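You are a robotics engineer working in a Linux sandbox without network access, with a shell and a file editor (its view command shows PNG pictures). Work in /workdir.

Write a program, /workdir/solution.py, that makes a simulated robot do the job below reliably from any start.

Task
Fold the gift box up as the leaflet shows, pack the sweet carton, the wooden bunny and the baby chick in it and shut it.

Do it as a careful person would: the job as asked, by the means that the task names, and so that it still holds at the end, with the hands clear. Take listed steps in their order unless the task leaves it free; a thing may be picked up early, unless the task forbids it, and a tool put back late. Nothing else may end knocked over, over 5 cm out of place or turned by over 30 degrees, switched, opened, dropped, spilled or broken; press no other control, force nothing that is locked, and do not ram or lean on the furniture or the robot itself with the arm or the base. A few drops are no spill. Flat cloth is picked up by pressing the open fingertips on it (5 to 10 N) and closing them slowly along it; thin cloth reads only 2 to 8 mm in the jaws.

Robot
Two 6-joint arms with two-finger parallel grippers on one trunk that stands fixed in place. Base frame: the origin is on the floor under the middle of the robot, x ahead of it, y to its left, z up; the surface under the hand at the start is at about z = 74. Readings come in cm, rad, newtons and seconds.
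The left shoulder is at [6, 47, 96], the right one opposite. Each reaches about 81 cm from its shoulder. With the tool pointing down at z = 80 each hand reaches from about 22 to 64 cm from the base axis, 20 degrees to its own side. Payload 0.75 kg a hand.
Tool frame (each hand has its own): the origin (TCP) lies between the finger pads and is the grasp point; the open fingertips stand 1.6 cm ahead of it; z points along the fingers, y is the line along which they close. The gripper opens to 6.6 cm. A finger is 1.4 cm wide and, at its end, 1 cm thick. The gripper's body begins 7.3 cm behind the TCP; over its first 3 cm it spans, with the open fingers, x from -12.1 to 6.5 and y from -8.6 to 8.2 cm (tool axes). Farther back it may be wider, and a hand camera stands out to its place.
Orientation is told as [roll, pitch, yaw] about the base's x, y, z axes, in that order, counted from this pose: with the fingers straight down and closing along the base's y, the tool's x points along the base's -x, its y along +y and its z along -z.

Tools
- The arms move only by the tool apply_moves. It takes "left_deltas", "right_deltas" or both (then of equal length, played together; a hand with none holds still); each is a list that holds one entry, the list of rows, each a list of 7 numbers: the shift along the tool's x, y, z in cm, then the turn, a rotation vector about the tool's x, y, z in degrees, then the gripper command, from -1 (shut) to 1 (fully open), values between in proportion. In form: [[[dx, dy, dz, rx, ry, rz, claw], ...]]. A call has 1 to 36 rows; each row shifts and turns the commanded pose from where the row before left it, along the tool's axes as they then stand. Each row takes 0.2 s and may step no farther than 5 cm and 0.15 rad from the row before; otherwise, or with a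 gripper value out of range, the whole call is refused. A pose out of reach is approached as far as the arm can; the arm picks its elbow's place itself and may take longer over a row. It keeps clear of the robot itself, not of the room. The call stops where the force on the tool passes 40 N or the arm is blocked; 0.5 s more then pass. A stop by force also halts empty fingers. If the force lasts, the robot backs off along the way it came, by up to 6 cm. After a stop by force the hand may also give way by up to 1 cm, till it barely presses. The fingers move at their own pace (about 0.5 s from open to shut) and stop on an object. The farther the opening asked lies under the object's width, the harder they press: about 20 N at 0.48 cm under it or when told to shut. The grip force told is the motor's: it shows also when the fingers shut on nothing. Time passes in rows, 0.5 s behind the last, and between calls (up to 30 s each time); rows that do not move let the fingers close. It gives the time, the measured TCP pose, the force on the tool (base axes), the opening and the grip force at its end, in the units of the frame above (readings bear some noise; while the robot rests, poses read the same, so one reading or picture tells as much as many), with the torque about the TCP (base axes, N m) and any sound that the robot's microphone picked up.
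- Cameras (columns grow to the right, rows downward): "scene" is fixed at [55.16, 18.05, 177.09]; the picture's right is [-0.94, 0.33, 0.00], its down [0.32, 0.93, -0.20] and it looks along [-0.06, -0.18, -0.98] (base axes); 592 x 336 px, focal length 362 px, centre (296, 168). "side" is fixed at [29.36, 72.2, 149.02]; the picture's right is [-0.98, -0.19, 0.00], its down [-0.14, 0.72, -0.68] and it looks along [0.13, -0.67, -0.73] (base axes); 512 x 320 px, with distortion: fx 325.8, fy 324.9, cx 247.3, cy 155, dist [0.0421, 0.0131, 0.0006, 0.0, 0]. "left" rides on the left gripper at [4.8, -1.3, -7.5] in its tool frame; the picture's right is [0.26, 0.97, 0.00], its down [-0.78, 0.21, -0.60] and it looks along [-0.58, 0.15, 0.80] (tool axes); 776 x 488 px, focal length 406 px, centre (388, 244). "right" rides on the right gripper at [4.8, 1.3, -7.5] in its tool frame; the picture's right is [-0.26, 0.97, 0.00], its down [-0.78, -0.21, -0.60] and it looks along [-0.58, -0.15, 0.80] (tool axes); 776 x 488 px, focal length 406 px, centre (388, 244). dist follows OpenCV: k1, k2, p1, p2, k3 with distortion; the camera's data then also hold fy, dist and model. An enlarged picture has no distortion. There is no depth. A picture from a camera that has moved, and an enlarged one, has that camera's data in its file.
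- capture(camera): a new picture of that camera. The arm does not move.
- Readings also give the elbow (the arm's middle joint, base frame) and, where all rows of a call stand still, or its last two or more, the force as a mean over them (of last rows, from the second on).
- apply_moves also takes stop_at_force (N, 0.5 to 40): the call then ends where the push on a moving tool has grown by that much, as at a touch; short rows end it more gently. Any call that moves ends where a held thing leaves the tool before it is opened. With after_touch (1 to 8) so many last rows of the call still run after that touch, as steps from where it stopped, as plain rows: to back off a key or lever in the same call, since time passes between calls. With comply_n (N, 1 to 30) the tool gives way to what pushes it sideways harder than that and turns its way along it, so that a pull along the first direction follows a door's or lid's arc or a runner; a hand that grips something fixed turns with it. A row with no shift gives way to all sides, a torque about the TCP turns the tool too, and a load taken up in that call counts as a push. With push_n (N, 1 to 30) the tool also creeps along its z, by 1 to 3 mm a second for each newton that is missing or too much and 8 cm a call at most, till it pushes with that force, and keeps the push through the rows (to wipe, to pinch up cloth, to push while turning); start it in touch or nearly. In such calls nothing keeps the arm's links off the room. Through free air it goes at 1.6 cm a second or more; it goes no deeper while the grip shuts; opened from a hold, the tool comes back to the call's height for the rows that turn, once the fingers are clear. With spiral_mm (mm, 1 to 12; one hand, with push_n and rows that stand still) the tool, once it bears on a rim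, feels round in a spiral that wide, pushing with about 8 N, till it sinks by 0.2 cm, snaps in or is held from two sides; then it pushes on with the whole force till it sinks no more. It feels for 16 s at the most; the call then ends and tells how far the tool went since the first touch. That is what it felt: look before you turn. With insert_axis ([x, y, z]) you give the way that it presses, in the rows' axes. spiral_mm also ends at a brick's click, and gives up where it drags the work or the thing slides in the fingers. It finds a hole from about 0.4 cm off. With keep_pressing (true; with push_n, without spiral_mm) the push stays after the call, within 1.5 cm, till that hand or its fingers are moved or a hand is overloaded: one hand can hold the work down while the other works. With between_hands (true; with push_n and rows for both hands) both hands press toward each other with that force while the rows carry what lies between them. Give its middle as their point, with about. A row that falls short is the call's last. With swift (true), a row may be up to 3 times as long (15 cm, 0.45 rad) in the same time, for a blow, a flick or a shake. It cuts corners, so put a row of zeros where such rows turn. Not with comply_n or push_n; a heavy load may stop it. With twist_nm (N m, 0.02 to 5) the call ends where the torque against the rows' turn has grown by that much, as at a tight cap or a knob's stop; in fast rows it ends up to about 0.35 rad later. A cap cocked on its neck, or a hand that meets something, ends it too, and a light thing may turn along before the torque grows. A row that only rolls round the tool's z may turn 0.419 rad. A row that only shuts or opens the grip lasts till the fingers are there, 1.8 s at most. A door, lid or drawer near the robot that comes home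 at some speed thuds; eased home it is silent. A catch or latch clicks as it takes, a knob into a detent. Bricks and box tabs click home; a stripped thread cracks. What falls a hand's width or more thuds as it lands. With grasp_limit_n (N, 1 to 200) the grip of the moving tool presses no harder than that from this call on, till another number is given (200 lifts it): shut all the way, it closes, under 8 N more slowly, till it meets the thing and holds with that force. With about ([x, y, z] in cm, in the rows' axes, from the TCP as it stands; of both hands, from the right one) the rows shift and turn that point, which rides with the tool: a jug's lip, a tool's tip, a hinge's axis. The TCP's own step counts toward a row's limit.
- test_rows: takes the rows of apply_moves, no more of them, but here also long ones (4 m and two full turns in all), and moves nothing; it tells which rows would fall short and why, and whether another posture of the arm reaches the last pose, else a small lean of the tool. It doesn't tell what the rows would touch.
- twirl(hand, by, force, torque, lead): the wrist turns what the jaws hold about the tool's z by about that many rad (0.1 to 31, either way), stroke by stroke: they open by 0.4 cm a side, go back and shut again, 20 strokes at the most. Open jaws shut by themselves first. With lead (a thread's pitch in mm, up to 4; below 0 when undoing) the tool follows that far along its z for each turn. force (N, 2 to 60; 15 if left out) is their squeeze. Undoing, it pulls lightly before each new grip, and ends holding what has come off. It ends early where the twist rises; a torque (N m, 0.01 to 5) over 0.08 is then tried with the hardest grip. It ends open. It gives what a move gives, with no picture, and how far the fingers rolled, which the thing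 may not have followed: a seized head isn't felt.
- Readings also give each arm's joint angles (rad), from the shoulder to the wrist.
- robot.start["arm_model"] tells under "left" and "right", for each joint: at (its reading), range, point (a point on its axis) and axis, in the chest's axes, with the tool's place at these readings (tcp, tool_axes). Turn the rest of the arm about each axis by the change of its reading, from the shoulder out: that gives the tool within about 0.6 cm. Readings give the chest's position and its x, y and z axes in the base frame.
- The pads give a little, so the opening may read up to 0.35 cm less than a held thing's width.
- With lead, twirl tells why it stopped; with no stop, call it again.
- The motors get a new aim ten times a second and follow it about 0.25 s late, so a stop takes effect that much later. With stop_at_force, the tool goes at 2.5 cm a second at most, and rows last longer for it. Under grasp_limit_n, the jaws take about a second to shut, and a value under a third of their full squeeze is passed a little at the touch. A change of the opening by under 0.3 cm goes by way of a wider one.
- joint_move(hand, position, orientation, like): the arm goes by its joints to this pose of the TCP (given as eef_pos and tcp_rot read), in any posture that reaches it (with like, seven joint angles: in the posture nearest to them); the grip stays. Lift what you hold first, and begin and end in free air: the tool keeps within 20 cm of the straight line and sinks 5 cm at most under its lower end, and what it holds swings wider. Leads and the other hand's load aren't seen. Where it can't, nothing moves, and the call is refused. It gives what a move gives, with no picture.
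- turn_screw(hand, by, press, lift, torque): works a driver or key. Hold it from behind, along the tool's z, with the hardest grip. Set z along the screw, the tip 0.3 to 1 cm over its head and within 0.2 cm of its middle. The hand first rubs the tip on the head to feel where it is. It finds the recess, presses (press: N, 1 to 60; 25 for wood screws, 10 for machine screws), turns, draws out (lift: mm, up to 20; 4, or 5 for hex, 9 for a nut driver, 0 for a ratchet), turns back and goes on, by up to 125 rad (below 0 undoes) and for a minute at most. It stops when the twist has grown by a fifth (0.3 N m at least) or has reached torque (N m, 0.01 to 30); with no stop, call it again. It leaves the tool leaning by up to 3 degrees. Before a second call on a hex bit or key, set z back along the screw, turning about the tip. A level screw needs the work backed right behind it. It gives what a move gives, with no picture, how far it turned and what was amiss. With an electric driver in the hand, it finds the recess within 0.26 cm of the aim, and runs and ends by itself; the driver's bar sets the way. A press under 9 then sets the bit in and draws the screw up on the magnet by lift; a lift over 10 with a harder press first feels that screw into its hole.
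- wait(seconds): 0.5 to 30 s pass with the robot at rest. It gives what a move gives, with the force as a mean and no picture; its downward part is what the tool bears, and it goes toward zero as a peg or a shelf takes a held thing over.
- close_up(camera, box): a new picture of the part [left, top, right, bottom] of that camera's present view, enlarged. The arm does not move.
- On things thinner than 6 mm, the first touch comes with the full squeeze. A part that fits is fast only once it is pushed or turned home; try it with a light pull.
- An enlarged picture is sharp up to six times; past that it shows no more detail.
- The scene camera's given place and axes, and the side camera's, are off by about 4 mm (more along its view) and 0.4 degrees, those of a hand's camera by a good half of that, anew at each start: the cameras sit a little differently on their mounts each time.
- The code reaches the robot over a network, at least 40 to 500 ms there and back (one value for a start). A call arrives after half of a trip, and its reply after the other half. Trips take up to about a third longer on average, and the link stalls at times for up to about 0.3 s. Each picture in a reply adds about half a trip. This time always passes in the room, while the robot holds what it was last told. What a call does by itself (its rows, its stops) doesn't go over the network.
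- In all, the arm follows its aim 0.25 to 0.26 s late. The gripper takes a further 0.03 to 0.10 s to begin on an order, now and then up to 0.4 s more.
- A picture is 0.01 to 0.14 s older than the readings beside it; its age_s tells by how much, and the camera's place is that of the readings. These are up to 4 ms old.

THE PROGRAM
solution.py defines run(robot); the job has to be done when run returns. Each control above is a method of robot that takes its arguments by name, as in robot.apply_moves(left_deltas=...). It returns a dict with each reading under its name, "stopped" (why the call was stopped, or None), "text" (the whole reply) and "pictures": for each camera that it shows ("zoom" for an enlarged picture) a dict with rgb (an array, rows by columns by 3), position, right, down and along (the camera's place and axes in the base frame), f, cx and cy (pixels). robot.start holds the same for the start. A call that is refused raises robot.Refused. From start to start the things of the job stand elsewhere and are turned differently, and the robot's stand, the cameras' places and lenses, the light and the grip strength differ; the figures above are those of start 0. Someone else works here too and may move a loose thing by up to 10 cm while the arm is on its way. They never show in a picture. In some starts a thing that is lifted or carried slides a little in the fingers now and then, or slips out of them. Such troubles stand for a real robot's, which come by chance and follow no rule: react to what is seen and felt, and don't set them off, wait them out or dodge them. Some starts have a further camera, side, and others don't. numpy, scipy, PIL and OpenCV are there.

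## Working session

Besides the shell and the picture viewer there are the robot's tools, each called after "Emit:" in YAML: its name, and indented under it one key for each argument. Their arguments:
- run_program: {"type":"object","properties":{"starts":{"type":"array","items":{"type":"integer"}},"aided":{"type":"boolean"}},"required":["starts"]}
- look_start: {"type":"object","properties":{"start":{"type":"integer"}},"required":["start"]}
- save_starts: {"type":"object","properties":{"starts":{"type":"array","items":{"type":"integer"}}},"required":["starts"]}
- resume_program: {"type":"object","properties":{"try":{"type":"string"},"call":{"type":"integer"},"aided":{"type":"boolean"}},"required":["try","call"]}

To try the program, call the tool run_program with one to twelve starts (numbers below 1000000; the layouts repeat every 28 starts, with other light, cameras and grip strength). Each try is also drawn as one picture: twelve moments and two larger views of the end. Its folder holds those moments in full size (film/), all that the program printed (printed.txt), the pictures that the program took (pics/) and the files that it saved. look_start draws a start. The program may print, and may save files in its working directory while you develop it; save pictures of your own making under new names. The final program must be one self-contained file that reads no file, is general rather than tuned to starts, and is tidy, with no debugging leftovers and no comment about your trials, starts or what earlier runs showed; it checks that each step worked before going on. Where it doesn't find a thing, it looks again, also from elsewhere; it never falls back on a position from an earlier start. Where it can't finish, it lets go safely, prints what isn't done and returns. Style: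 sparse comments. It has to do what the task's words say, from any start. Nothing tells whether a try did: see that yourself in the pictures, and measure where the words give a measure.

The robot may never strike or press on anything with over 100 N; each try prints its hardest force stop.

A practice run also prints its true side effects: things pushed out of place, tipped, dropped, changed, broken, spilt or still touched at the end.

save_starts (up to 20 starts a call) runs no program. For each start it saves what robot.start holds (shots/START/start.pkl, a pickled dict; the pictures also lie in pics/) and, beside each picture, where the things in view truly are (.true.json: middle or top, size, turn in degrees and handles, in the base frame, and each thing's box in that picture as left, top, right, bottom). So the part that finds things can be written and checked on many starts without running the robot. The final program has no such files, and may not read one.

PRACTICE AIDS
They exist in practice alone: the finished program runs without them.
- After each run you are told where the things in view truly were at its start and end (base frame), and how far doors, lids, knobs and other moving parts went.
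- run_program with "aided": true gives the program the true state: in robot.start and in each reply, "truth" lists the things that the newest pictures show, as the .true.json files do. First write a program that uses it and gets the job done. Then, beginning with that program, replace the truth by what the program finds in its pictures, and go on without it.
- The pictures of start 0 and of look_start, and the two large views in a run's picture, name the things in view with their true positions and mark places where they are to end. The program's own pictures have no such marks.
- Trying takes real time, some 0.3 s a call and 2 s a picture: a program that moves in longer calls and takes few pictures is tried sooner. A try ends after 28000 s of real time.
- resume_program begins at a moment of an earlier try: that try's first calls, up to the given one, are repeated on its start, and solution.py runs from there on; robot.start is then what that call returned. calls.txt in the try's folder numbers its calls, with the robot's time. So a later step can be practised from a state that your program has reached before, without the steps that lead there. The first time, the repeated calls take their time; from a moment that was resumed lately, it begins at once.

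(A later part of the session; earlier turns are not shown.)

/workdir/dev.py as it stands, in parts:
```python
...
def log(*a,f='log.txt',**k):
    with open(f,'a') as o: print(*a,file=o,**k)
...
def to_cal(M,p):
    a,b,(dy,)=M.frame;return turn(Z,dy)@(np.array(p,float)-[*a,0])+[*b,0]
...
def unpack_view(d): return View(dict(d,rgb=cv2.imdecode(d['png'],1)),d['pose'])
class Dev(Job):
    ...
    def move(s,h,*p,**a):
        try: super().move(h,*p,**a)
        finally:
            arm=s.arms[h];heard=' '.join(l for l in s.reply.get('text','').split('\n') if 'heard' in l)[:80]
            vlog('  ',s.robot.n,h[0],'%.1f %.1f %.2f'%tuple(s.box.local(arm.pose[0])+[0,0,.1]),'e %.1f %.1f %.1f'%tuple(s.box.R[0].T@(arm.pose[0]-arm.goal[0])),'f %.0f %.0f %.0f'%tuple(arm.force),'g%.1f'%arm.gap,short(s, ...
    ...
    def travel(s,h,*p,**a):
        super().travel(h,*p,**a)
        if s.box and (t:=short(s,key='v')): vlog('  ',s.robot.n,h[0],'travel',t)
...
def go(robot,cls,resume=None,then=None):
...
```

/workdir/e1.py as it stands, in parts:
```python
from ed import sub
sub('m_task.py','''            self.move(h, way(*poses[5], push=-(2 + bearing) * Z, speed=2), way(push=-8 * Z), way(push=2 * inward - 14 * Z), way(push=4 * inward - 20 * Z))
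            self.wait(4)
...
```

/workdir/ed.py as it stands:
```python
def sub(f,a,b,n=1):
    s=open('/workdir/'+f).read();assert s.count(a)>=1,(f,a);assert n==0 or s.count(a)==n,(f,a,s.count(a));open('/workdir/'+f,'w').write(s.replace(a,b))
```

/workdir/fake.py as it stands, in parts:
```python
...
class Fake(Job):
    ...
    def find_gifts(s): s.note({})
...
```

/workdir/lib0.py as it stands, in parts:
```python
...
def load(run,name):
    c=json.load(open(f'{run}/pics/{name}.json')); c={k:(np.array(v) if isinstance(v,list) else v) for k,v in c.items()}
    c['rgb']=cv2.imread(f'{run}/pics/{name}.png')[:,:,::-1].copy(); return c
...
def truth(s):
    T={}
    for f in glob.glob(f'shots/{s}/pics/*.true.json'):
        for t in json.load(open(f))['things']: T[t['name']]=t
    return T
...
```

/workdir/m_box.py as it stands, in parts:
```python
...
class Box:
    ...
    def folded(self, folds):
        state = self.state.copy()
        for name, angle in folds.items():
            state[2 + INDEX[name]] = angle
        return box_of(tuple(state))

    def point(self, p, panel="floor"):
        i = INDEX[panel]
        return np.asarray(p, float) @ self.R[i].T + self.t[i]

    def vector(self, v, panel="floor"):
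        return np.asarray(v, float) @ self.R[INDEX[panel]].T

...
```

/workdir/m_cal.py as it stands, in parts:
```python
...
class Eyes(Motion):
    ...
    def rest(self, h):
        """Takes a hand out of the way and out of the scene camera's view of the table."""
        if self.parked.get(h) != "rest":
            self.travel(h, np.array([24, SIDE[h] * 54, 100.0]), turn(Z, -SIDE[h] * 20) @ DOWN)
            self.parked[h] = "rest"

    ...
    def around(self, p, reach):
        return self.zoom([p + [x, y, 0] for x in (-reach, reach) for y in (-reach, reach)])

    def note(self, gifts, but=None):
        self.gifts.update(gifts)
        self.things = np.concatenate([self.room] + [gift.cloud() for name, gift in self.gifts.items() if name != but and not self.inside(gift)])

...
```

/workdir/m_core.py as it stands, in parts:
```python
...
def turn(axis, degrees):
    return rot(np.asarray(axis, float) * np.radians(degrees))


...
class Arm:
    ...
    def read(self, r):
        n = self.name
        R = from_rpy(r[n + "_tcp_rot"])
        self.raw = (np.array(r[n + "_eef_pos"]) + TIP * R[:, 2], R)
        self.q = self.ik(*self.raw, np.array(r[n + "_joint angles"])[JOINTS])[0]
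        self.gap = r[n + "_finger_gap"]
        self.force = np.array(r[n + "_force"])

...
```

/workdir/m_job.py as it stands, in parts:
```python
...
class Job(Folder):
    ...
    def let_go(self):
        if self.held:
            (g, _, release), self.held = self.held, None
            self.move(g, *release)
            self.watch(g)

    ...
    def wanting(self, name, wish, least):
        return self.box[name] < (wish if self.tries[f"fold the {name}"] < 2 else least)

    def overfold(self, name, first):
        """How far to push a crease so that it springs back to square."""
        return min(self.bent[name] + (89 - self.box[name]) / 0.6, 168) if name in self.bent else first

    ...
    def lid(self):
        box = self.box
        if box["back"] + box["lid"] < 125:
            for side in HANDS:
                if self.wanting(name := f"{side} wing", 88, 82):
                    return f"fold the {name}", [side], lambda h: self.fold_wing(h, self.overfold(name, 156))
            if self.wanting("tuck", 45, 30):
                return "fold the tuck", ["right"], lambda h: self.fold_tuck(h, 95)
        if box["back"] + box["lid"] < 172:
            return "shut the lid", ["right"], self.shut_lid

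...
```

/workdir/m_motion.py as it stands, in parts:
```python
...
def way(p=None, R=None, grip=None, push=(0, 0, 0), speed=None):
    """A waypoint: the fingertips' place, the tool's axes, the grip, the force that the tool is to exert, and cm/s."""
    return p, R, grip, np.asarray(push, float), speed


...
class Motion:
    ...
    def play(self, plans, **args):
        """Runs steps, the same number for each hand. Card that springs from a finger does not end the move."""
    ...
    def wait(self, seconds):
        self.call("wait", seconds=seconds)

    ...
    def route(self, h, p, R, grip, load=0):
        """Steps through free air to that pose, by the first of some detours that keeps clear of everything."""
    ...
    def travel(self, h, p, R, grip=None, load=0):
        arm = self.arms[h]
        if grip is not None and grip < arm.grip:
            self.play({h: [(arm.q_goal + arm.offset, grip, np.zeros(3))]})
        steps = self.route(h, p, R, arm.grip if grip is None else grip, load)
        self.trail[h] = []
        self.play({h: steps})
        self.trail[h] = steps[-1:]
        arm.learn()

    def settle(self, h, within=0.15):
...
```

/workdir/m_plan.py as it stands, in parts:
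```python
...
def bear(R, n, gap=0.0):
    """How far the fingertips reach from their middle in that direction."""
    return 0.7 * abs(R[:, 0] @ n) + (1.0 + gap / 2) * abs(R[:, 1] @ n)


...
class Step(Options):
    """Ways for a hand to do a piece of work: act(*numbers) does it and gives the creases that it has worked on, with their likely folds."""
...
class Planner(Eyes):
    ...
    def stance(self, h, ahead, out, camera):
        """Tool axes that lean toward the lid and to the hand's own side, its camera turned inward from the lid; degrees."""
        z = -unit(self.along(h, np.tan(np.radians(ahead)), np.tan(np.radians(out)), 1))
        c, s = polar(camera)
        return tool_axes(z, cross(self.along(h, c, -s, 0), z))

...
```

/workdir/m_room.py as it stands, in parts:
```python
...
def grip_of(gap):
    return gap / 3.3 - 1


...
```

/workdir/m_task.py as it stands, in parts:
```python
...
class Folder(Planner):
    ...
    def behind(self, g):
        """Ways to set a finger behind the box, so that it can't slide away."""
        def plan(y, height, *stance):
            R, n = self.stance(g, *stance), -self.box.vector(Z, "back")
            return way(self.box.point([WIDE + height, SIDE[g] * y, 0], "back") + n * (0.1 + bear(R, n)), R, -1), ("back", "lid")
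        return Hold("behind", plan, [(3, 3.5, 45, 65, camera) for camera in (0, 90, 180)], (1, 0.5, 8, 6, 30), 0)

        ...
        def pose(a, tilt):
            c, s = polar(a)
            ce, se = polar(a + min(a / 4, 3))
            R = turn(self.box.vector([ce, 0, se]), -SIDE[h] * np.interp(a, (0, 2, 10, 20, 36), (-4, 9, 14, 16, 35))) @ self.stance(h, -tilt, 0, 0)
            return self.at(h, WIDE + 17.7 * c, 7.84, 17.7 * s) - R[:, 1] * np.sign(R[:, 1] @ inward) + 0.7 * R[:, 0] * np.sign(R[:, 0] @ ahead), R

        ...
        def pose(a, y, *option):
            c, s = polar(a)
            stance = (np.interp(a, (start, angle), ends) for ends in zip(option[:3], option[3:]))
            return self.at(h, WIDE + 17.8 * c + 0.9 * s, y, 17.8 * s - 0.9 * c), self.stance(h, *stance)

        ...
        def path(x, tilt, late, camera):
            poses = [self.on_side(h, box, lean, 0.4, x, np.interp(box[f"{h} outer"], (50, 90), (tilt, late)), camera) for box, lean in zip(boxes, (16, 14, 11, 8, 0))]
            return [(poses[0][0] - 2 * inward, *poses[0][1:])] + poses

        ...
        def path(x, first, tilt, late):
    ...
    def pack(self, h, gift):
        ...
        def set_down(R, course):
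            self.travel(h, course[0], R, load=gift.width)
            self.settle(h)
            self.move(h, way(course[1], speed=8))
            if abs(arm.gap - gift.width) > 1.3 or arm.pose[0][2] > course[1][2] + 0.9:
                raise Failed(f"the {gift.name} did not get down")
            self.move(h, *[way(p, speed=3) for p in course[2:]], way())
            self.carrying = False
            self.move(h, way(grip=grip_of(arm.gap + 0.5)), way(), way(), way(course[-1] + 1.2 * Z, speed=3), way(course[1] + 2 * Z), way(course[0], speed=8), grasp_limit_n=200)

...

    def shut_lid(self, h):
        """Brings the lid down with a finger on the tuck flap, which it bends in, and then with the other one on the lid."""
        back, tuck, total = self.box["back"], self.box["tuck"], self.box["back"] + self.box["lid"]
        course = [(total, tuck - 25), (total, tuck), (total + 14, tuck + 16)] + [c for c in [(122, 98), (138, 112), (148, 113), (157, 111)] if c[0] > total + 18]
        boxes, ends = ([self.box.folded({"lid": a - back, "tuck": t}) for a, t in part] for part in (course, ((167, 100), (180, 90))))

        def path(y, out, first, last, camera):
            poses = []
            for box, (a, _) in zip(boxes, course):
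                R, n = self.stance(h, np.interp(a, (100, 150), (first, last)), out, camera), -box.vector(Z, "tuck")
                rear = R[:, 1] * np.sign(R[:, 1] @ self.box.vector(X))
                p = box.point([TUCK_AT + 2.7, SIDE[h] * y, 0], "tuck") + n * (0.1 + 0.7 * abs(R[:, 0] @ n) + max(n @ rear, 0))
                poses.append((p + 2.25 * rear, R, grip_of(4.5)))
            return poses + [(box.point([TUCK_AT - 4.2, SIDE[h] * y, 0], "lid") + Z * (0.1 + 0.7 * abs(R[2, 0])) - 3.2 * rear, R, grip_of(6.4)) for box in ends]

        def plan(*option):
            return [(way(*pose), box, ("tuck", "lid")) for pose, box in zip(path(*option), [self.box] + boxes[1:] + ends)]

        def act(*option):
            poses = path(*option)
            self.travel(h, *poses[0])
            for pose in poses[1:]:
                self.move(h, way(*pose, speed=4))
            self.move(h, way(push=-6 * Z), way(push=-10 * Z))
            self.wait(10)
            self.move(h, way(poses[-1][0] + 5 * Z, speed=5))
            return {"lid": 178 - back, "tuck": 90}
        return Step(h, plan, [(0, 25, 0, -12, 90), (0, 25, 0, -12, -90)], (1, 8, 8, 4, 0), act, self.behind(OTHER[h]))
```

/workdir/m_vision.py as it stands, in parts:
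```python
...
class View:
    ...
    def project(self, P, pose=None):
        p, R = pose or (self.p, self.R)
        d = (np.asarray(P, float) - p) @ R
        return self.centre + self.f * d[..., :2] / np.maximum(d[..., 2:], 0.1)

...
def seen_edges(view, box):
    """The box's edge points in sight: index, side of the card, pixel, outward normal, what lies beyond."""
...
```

```bash
cd /workdir && python - <<'E'
from ed import sub
sub('m_motion.py','''        if grip is not None and grip < arm.grip:
            self.play({h: [(arm.q_goal + arm.offset, grip, np.zeros(3))]})
        steps = self.route(h, p, R, arm.grip if grip is None else grip, load)
''','''        grip = arm.grip if grip is None else grip
        if grip < arm.grip:
            self.play({h: [(arm.q_goal + arm.offset, grip, np.zeros(3))]})
        steps = self.route(h, p, R, arm.grip, load)
        steps[-3:] = [(q, grip, push) for q, _, push in steps[-3:]]
''')
E
cat > solution.py <<'E'
import sys;sys.path.insert(0,'/workdir')
from dev import *
def once(M):
    h='right';arm=M.arms[h];M.let_go();M.rest('left');M.rest('right');M.find_gifts()
    g=M.gifts['bunny'];c=M.gifts['carton'];M.note({},but='bunny')
    R=turn(Z,g.heading-M.box.state[2])@M.stance(h,-18,0,180)
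    if R[0,2]<0: R=turn(Z,180)@R
    y=R[:,1]*np.sign(R[:,1]@(c.foot-g.foot));p=g.foot+Z*(.3+bear(R,Z))
    M.travel(h,p+5*Z,R,grip_of(4.9));M.settle(h);M.around(g.foot,9)
    def st(tag):
        T=M.robot.truth;log(tag,'gap %.2f'%arm.gap,'tcp %.2f'%((arm.pose[0]-p)@y),*['%.2f'%((to_cal(M,T[k]['centre'])-p)@y) for k in('wooden bunny','sweet carton')])
    M.move(h,way(p,speed=4));st('down')
    d=(c.foot-g.foot)@y-4.65+.3
    def G(x): return way(grip=grip_of(x))
    for k in range(5):
        M.move(h,way(grip=-1),*[way()]*5,grasp_limit_n=14)
        M.move(h,way(p+d*y+.3*Z,speed=3),way(p+(d-.45)*y+.3*Z),way(p+(d-.45)*y),way());st('shoved');w=arm.gap
        if k==0: M.move(h,G(w+.5),way(),way(),grasp_limit_n=200)
        if k==1: M.move(h,G(w+.5),way(),way())
        if k==2: M.move(h,G(w+.8),way(),way())
        if k==3: M.move(h,G(w-.35),way(),way(),grasp_limit_n=200);st(' light');M.move(h,G(w+.45),way(),way())
        if k==4: M.move(h,way(),grasp_limit_n=3);st(' light');M.move(h,G(w+.5),way(),way())
        st('open%d'%k)
        d=(to_cal(M,M.robot.truth['sweet carton']['centre'])-p)@y-4.65+.3
def run(robot): go(robot,Aided,'068_start33/ck_313.pkl',once)
E
```

```text
(no output)
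```

Emit:
resume_program:
  try: "068_start33"
  call: 313
  aided: true

```text
start 33: the program ran to its end; ended at 752 s after 28 calls; force stops 0; side effects: gift bunny is still touched; picture: runs/075_start33/film.png
truly, at the start (base frame, cm): gift box middle [34.9, 8.1, 74.1], turned -87.0 degrees; sweet carton middle [54.2, -16.2, 75.5], turned -12.0 degrees; gift box inside top [35.3, 8.1, 74.2], turned -87.0 degrees; wooden bunny middle [52.9, -24.3, 75.3], turned -102.0 degrees; baby chick middle [50.8, -32.0, 76.1], turned -12.0 degrees; gift tray middle [52.5, -24.0, 74.5], turned -12.0 degrees; gift box right inner wall middle [35.8, -10.4, 74.1], turned to 0.0 degrees (shut 90.0, open 0.0); gift box front wall middle [26.6, 7.7, 74.1], turned to 0.0 degrees (shut 90.0, open 0.0); gift box back wall middle [43.2, 8.5, 74.1], turned to -0.0 degrees (shut 90.0, open 0.0); gift box right outer wall middle [35.5, -4.0, 74.1], turned to -0.0 degrees (shut 90.0, open 0.0); gift box right wall top middle [35.6, -7.2, 74.1], turned to 0.0 degrees (shut 90.0, open 0.0); gift box right front ear middle [27.2, -3.5, 74.1], turned to -0.0 degrees (shut 90.0, open 0.0); gift box left outer wall middle [34.3, 20.2, 74.1], turned to -0.0 degrees (shut 90.0, open 0.0); gift box right back ear middle [43.6, -2.7, 74.1], turned to 0.0 degrees (shut 90.0, open 0.0); gift box left front ear middle [26.2, 18.9, 74.1], turned to -0.0 degrees (shut 90.0, open 0.0); gift box left back ear middle [42.5, 19.7, 74.1], turned to 0.0 degrees (shut 90.0, open 0.0)
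truly, at the end (base frame, cm): gift box middle [42.8, 7.7, 74.1], turned -95.0 degrees; sweet carton middle [54.6, -13.7, 75.5], turned -12.0 degrees; gift box inside top [43.2, 7.6, 74.2], turned -95.0 degrees; wooden bunny middle [54.3, -18.8, 75.3], turned -98.0 degrees; baby chick middle [50.8, -31.8, 76.1], turned -12.0 degrees; gift tray middle [52.5, -23.7, 74.5], turned -12.0 degrees; gift box right wall top middle [41.6, -6.0, 78.3], turned to 2.5 degrees (shut 90.0, open 0.0); gift box right inner wall middle [41.5, -6.4, 81.4], turned to 40.3 degrees (shut 90.0, open 0.0); gift box right lid wing middle [47.6, -3.3, 85.4], turned to 0.0 degrees (shut 90.0, open 0.0); gift box right outer wall middle [41.8, -3.6, 76.1], turned to 42.2 degrees (shut 90.0, open 0.0); gift box right back ear middle [45.3, -1.5, 77.2], turned to 87.6 degrees (shut 90.0, open 0.0); gift box right front ear middle [39.0, -1.0, 76.9], turned to 87.0 degrees (shut 90.0, open 0.0); gift box back wall middle [48.4, 7.1, 77.1], turned to 84.4 degrees (shut 90.0, open 0.0); gift box lid middle [48.6, 7.1, 85.3], turned to 7.0 degrees (shut 90.0, open 0.0); gift box front wall middle [37.5, 8.1, 77.1], turned to 90.4 degrees (shut 90.0, open 0.0); box leaflet middle [79.7, -3.8, 87.3], turned -87.0 degrees
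truly, parts that move: gift box right inner wall turns from 90 (shut) to 0 (open) degrees: 0 at the start, 0 to 40.3 on the way, 40.3 at the end; gift box front wall turns from 90 (shut) to 0 (open) degrees: 0 at the start, 0 to 90.4 on the way, 90.4 at the end; gift box back wall turns from 90 (shut) to 0 (open) degrees: -0 at the start, -0 to 84.4 on the way, 84.4 at the end; gift box right outer wall turns from 90 (shut) to 0 (open) degrees: -0 at the start, -0 to 42.2 on the way, 42.2 at the end; gift box right wall top turns from 90 (shut) to 0 (open) degrees: 0 at the start, 0 to 2.5 on the way, 2.5 at the end; gift box right front ear turns from 90 (shut) to 0 (open) degrees: -0 at the start, -0 to 87 on the way, 87 at the end; gift box left outer wall turns from 90 (shut) to 0 (open) degrees: -0 at the start, -0 to -0 on the way, 0 at the end; gift box right back ear turns from 90 (shut) to 0 (open) degrees: 0 at the start, 0 to 87.6 on the way, 87.6 at the end
```

```bash
cd /workdir && cat runs/075*/log.txt | cut -c1-250
```

```text
down gap 4.92 tcp -0.03 -0.10 8.10
shoved gap 3.29 tcp 3.38 3.32 8.31
open0 gap 3.79 tcp 3.28 3.32 8.82
shoved gap 3.30 tcp 3.98 3.95 8.92
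open1 gap 3.79 tcp 3.90 3.95 9.35
shoved gap 3.29 tcp 4.35 4.36 9.45
open2 gap 4.06 tcp 4.17 4.36 9.65
shoved gap 3.30 tcp 4.86 4.97 9.84
 light gap 3.30 tcp 4.82 4.87 9.84
open3 gap 3.78 tcp 4.75 4.87 10.16
shoved gap 3.30 tcp 5.37 5.48 10.23
 light gap 3.32 tcp 5.33 5.48 10.23
open4 gap 3.85 tcp 5.29 5.58 10.63

DONE
341 752s cpu1
```

```bash
cd /workdir && python - <<'E'
from ed import sub
sub('m_task.py','way(grip=grip_of(arm.gap + 0.5))','way(grip=grip_of(arm.gap + 0.78))')
sub('m_job.py','''self.wanting(name := f"{side} wing", 88, 82)''','''self.wanting(name := f"{side} wing", 85, 80)''')
sub('m_job.py','self.overfold(name, 156)','self.overfold(name, 152)')
s=open('m_task.py').read()
a=s.index('    def shut_lid(')
s=s[:a]+'''    def shut_lid(self, h):
        """Brings the lid down with a finger on the tuck flap, which it bends in, and then with the other one on the lid."""
        back, tuck, total = self.box["back"], self.box["tuck"], self.box["back"] + self.box["lid"]
        course = [(total, tuck - 25), (total, tuck)] + [(total + 14, tuck + 16)] * bool(total < 125) + [c for c in [(122, 98), (138, 112)] if c[0] > total + 18]
        course = (course + [(max(total, 148), 113), (157, 111)]) * bool(total < 157)
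        boxes, ends = ([self.box.folded({"lid": a - back, "tuck": t}) for a, t in part] for part in (course, ((167, 100), (180, 90))))

        def path(y, out, first, last, camera):
            def axes(a):
                R = self.stance(h, np.interp(a, (100, 150), (first, last)), out, camera)
                return R, R[:, 1] * np.sign(R[:, 1] @ self.box.vector(X))
            poses = []
            for box, (a, _) in zip(boxes, course):
                (R, rear), n = axes(a), -box.vector(Z, "tuck")
                p = box.point([TUCK_AT + 2.7, SIDE[h] * y, 0], "tuck") + n * (0.1 + 0.7 * abs(R[:, 0] @ n) + max(n @ rear, 0))
                poses.append((p + 2.25 * rear, R, grip_of(4.5)))
            R, rear = axes(180)
            lid = [(box.point([TUCK_AT - 4.2, SIDE[h] * y, 0], "lid") + Z * (0.1 + 0.7 * abs(R[2, 0])) - 3.2 * rear, R, grip_of(6.4)) for box in ends]
            return (poses or [(lid[0][0] + 4 * Z, *lid[0][1:])]) + lid

        def plan(*option):
            return [(way(*pose), box, ("tuck", "lid")) for pose, box in zip(path(*option), [self.box] + boxes[1:] + ends)]

        def act(*option):
            poses = path(*option)
            self.travel(h, *poses[0])
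            for pose in poses[1:]:
                self.move(h, way(*pose, speed=4))
            self.move(h, way(push=-6 * Z))
            if self.arms[h].pose[0][2] < poses[-1][0][2] + 0.6:
                self.wait(10)
            self.move(h, way(poses[-1][0] + 5 * Z, speed=5))
            return {"lid": 178 - back, "tuck": 90}
        return Step(h, plan, [(0, 25, 0, -12, 90), (0, 25, 0, -12, -90)], (1, 8, 8, 4, 0), act, self.behind(OTHER[h]))
'''
open('m_task.py','w').write(s)
E
ls runs/066_* -d | wc -l; for r in 066 067 068 074; do echo $r $(ls runs/${r}_*/look_*.pkl | wc -l); done; du -sh runs; df -h /workdir | tail -1
cat > vw.py <<'E'
from dev import *
import glob
def draw(v,box,col=(0,255,255),im=None):
    im=v.rgb.copy() if im is None else im
    k,lift,u,n,b=seen_edges(v,box)
    for p in u: cv2.circle(im,tuple(np.round(p-.5).astype(int)),0,col,-1)
    return im
def sheet(ims,cols,out='v/a.png',h=336):
    ims=[cv2.resize(i,(int(h*1.7),h),interpolation=cv2.INTER_AREA) for i in ims]
    while len(ims)%cols: ims.append(ims[0]*0)
    cv2.imwrite(out,np.vstack([np.hstack(ims[i:i+cols]) for i in range(0,len(ims),cols)])[...,::-1])
if __name__=='__main__':
    ims=[]
    for f in sys.argv[1:]:
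        r=pickle.load(open(glob.glob('runs/'+f)[0],'rb'));V=[unpack_view(d) for d in r['views']];print(f,r['kind'],r['state'],[(v.size,v.f) for v in V])
        ims+=[draw(v,Box(r['state'])) for v in V]+[V[0].rgb*0]*(3-len(V))
    sheet(ims,3)
E
sed -i '1s/^/import sys\n/' vw.py; python vw.py 074*/look_0328.pkl 074*/look_0357.pkl 074*/look_0404.pkl 074*/look_0560.pkl
```

```text
8
066 229
067 246
068 482
074 29
3.7G	runs
/dev/vda        252G  6.0G   76G   8% /
074*/look_0328.pkl look [43.   7.4 -5.9 90.3 84.7  7.  -0.3 87.7 86.5  0.6  0.   0.   0.  87.2 87.5  0.  46.4 48.5 35.6] [(array([592, 336]), 734.3), (array([776, 488]), 406.1)]
074*/look_0357.pkl look [38.   2.1  8.1 90.1 85.5  7.  -0.9 87.7 86.5  0.6  0.   0.  -0.  89.5 89.4  0.  89.5 87.6 91.7] [(array([592, 336]), 816.3), (array([776, 488]), 406.1)]
074*/look_0404.pkl look [38.2  2.3  8.1 89.7 85.5  7.  -0.9 87.9 86.8  0.5 45.4  1.3 41.6 89.5 89.4  0.  89.5 87.5 91.8] [(array([592, 336]), 809.8), (array([776, 488]), 406.1)]
074*/look_0560.pkl look [38.1  1.7 11.1 89.  89.7  7.7 -0.9 89.5 89.5 92.6 89.5 88.  91.3 89.5 89.5 93.3 89.5 87.3 92. ] [(array([592, 336]), 891.2), (array([776, 488]), 406.1)]
```

View /workdir/v/a.png

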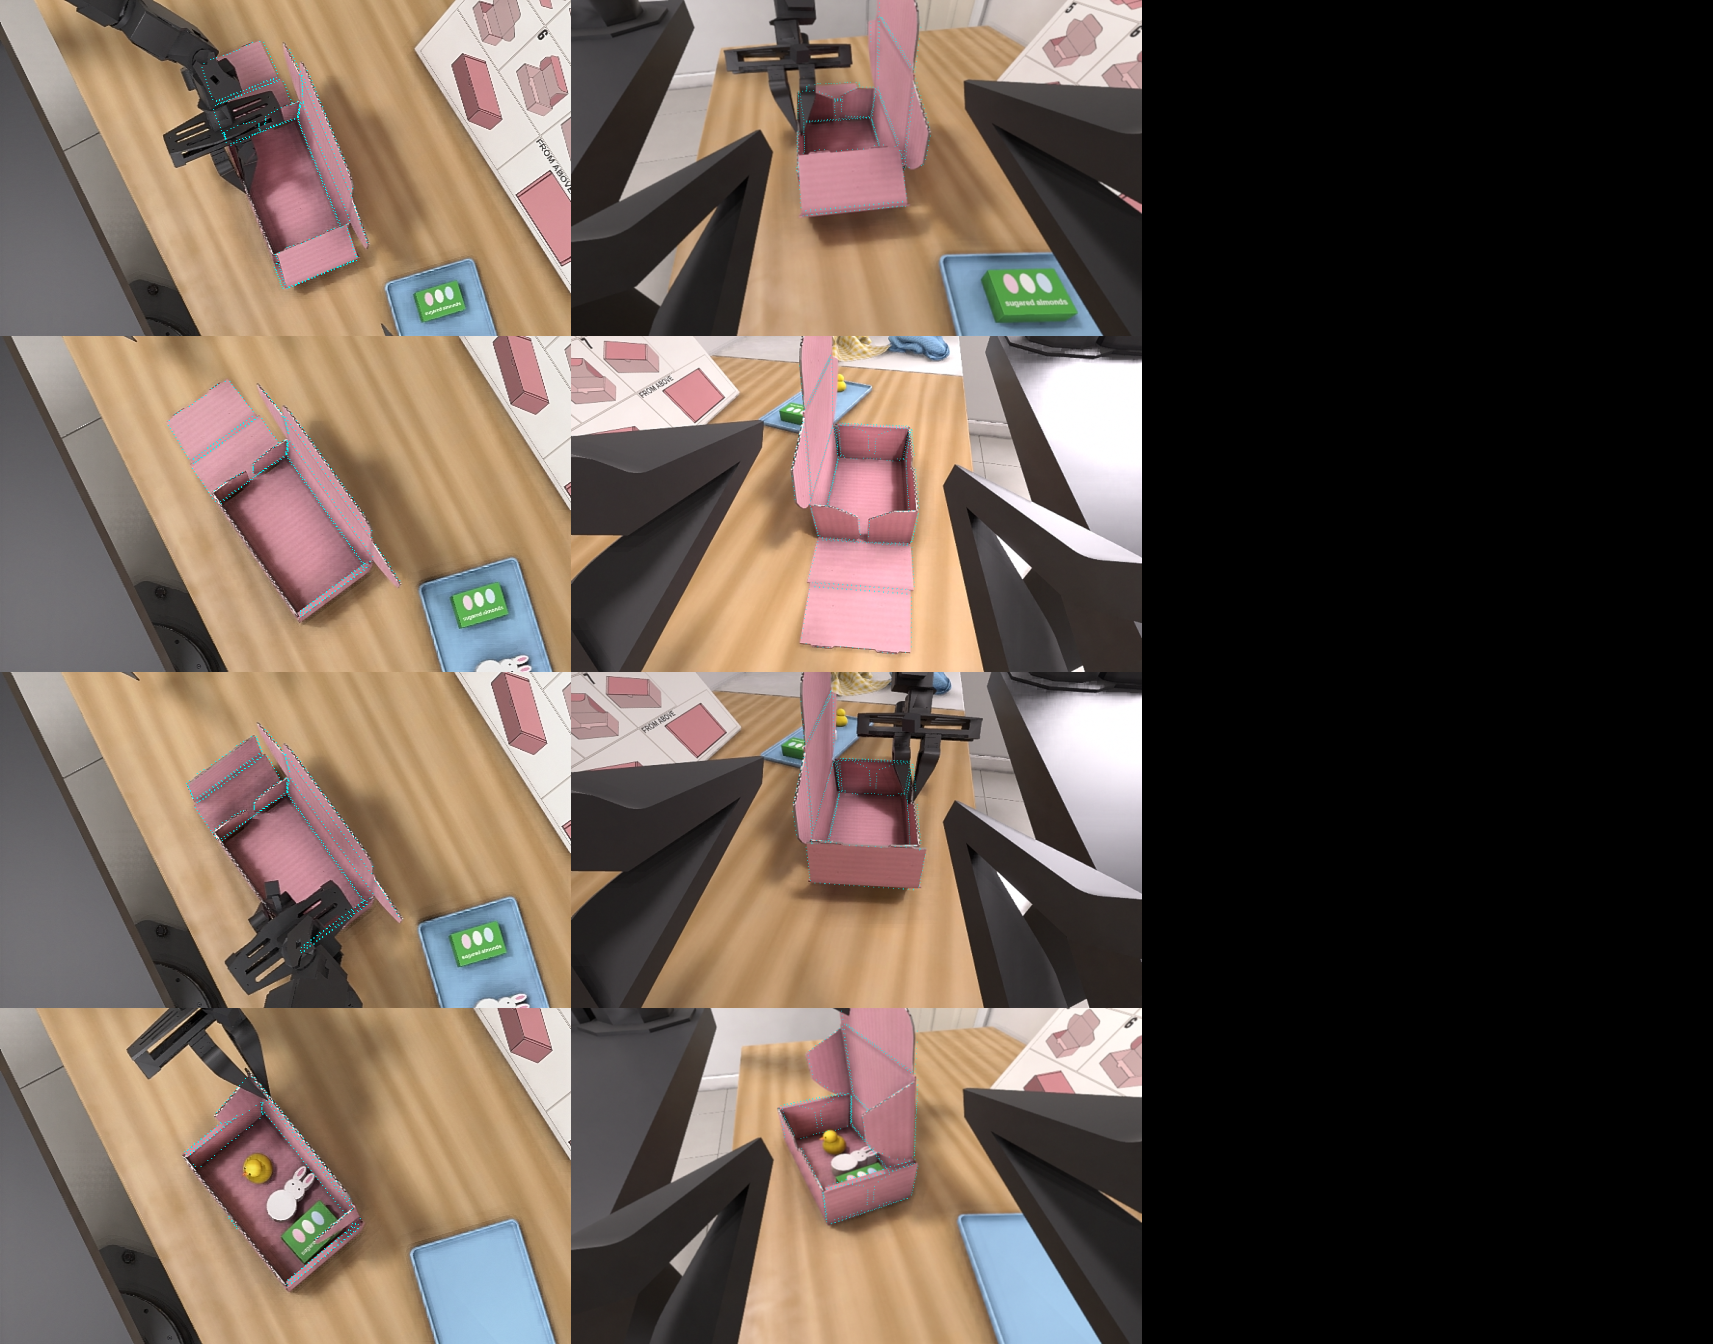

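```bash
cd /workdir && cat > t3.py <<'E'
from vw import *
def crop(f,i,w=300,h=220,c=(0,0,3)):
    r=pickle.load(open(glob.glob('runs/'+f)[0],'rb'));v=unpack_view(r['views'][i]);u=v.project(Box(r['state']).point(c)).astype(int);print(f,r['state'],r['folds'])
    x,y=np.clip(u-[w//2,h//2],0,v.size-[w,h]);return cv2.resize(v.rgb[y:y+h,x:x+w],None,fx=2.5,fy=2.5,interpolation=cv2.INTER_CUBIC)
L=sorted(glob.glob('runs/068_start47/look*'));fs=[f[5:] for f in L if 'ear' in str(pickle.load(open(f,'rb'))['folds'])];print(fs)
ims=[crop('074*/look_0357.pkl',0,c=(0,6,3)),crop('074*/look_0357.pkl',1,c=(0,6,3)),crop(fs[0],0,c=(0,6,3)),crop(fs[0],1,c=(0,6,3))]
cv2.imwrite('v/a.png',np.vstack([np.hstack(ims[:2]),np.hstack(ims[2:])])[...,::-1])
E
python t3.py
```

```text
['068_start47/look_0247.pkl', '068_start47/look_0257.pkl', '068_start47/look_0279.pkl', '068_start47/look_0291.pkl', '068_start47/look_0303.pkl']
074*/look_0357.pkl [38.   2.1  8.1 90.1 85.5  7.  -0.9 87.7 86.5  0.6  0.   0.  -0.  89.5 89.4  0.  89.5 87.6 91.7] {}
074*/look_0357.pkl [38.   2.1  8.1 90.1 85.5  7.  -0.9 87.7 86.5  0.6  0.   0.  -0.  89.5 89.4  0.  89.5 87.6 91.7] {}
068_start47/look_0247.pkl [36.3 13.6  1.9 89.8 75.7  8.5 -0.6  0.1 86.5 -0.   0.1  0.   0.1  0.4 -1.1 -0.   0.1 -0.6  0.6] {'left back ear': 87.32}
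068_start47/look_0247.pkl [36.3 13.6  1.9 89.8 75.7  8.5 -0.6  0.1 86.5 -0.   0.1  0.   0.1  0.4 -1.1 -0.   0.1 -0.6  0.6] {'left back ear': 87.32}
```

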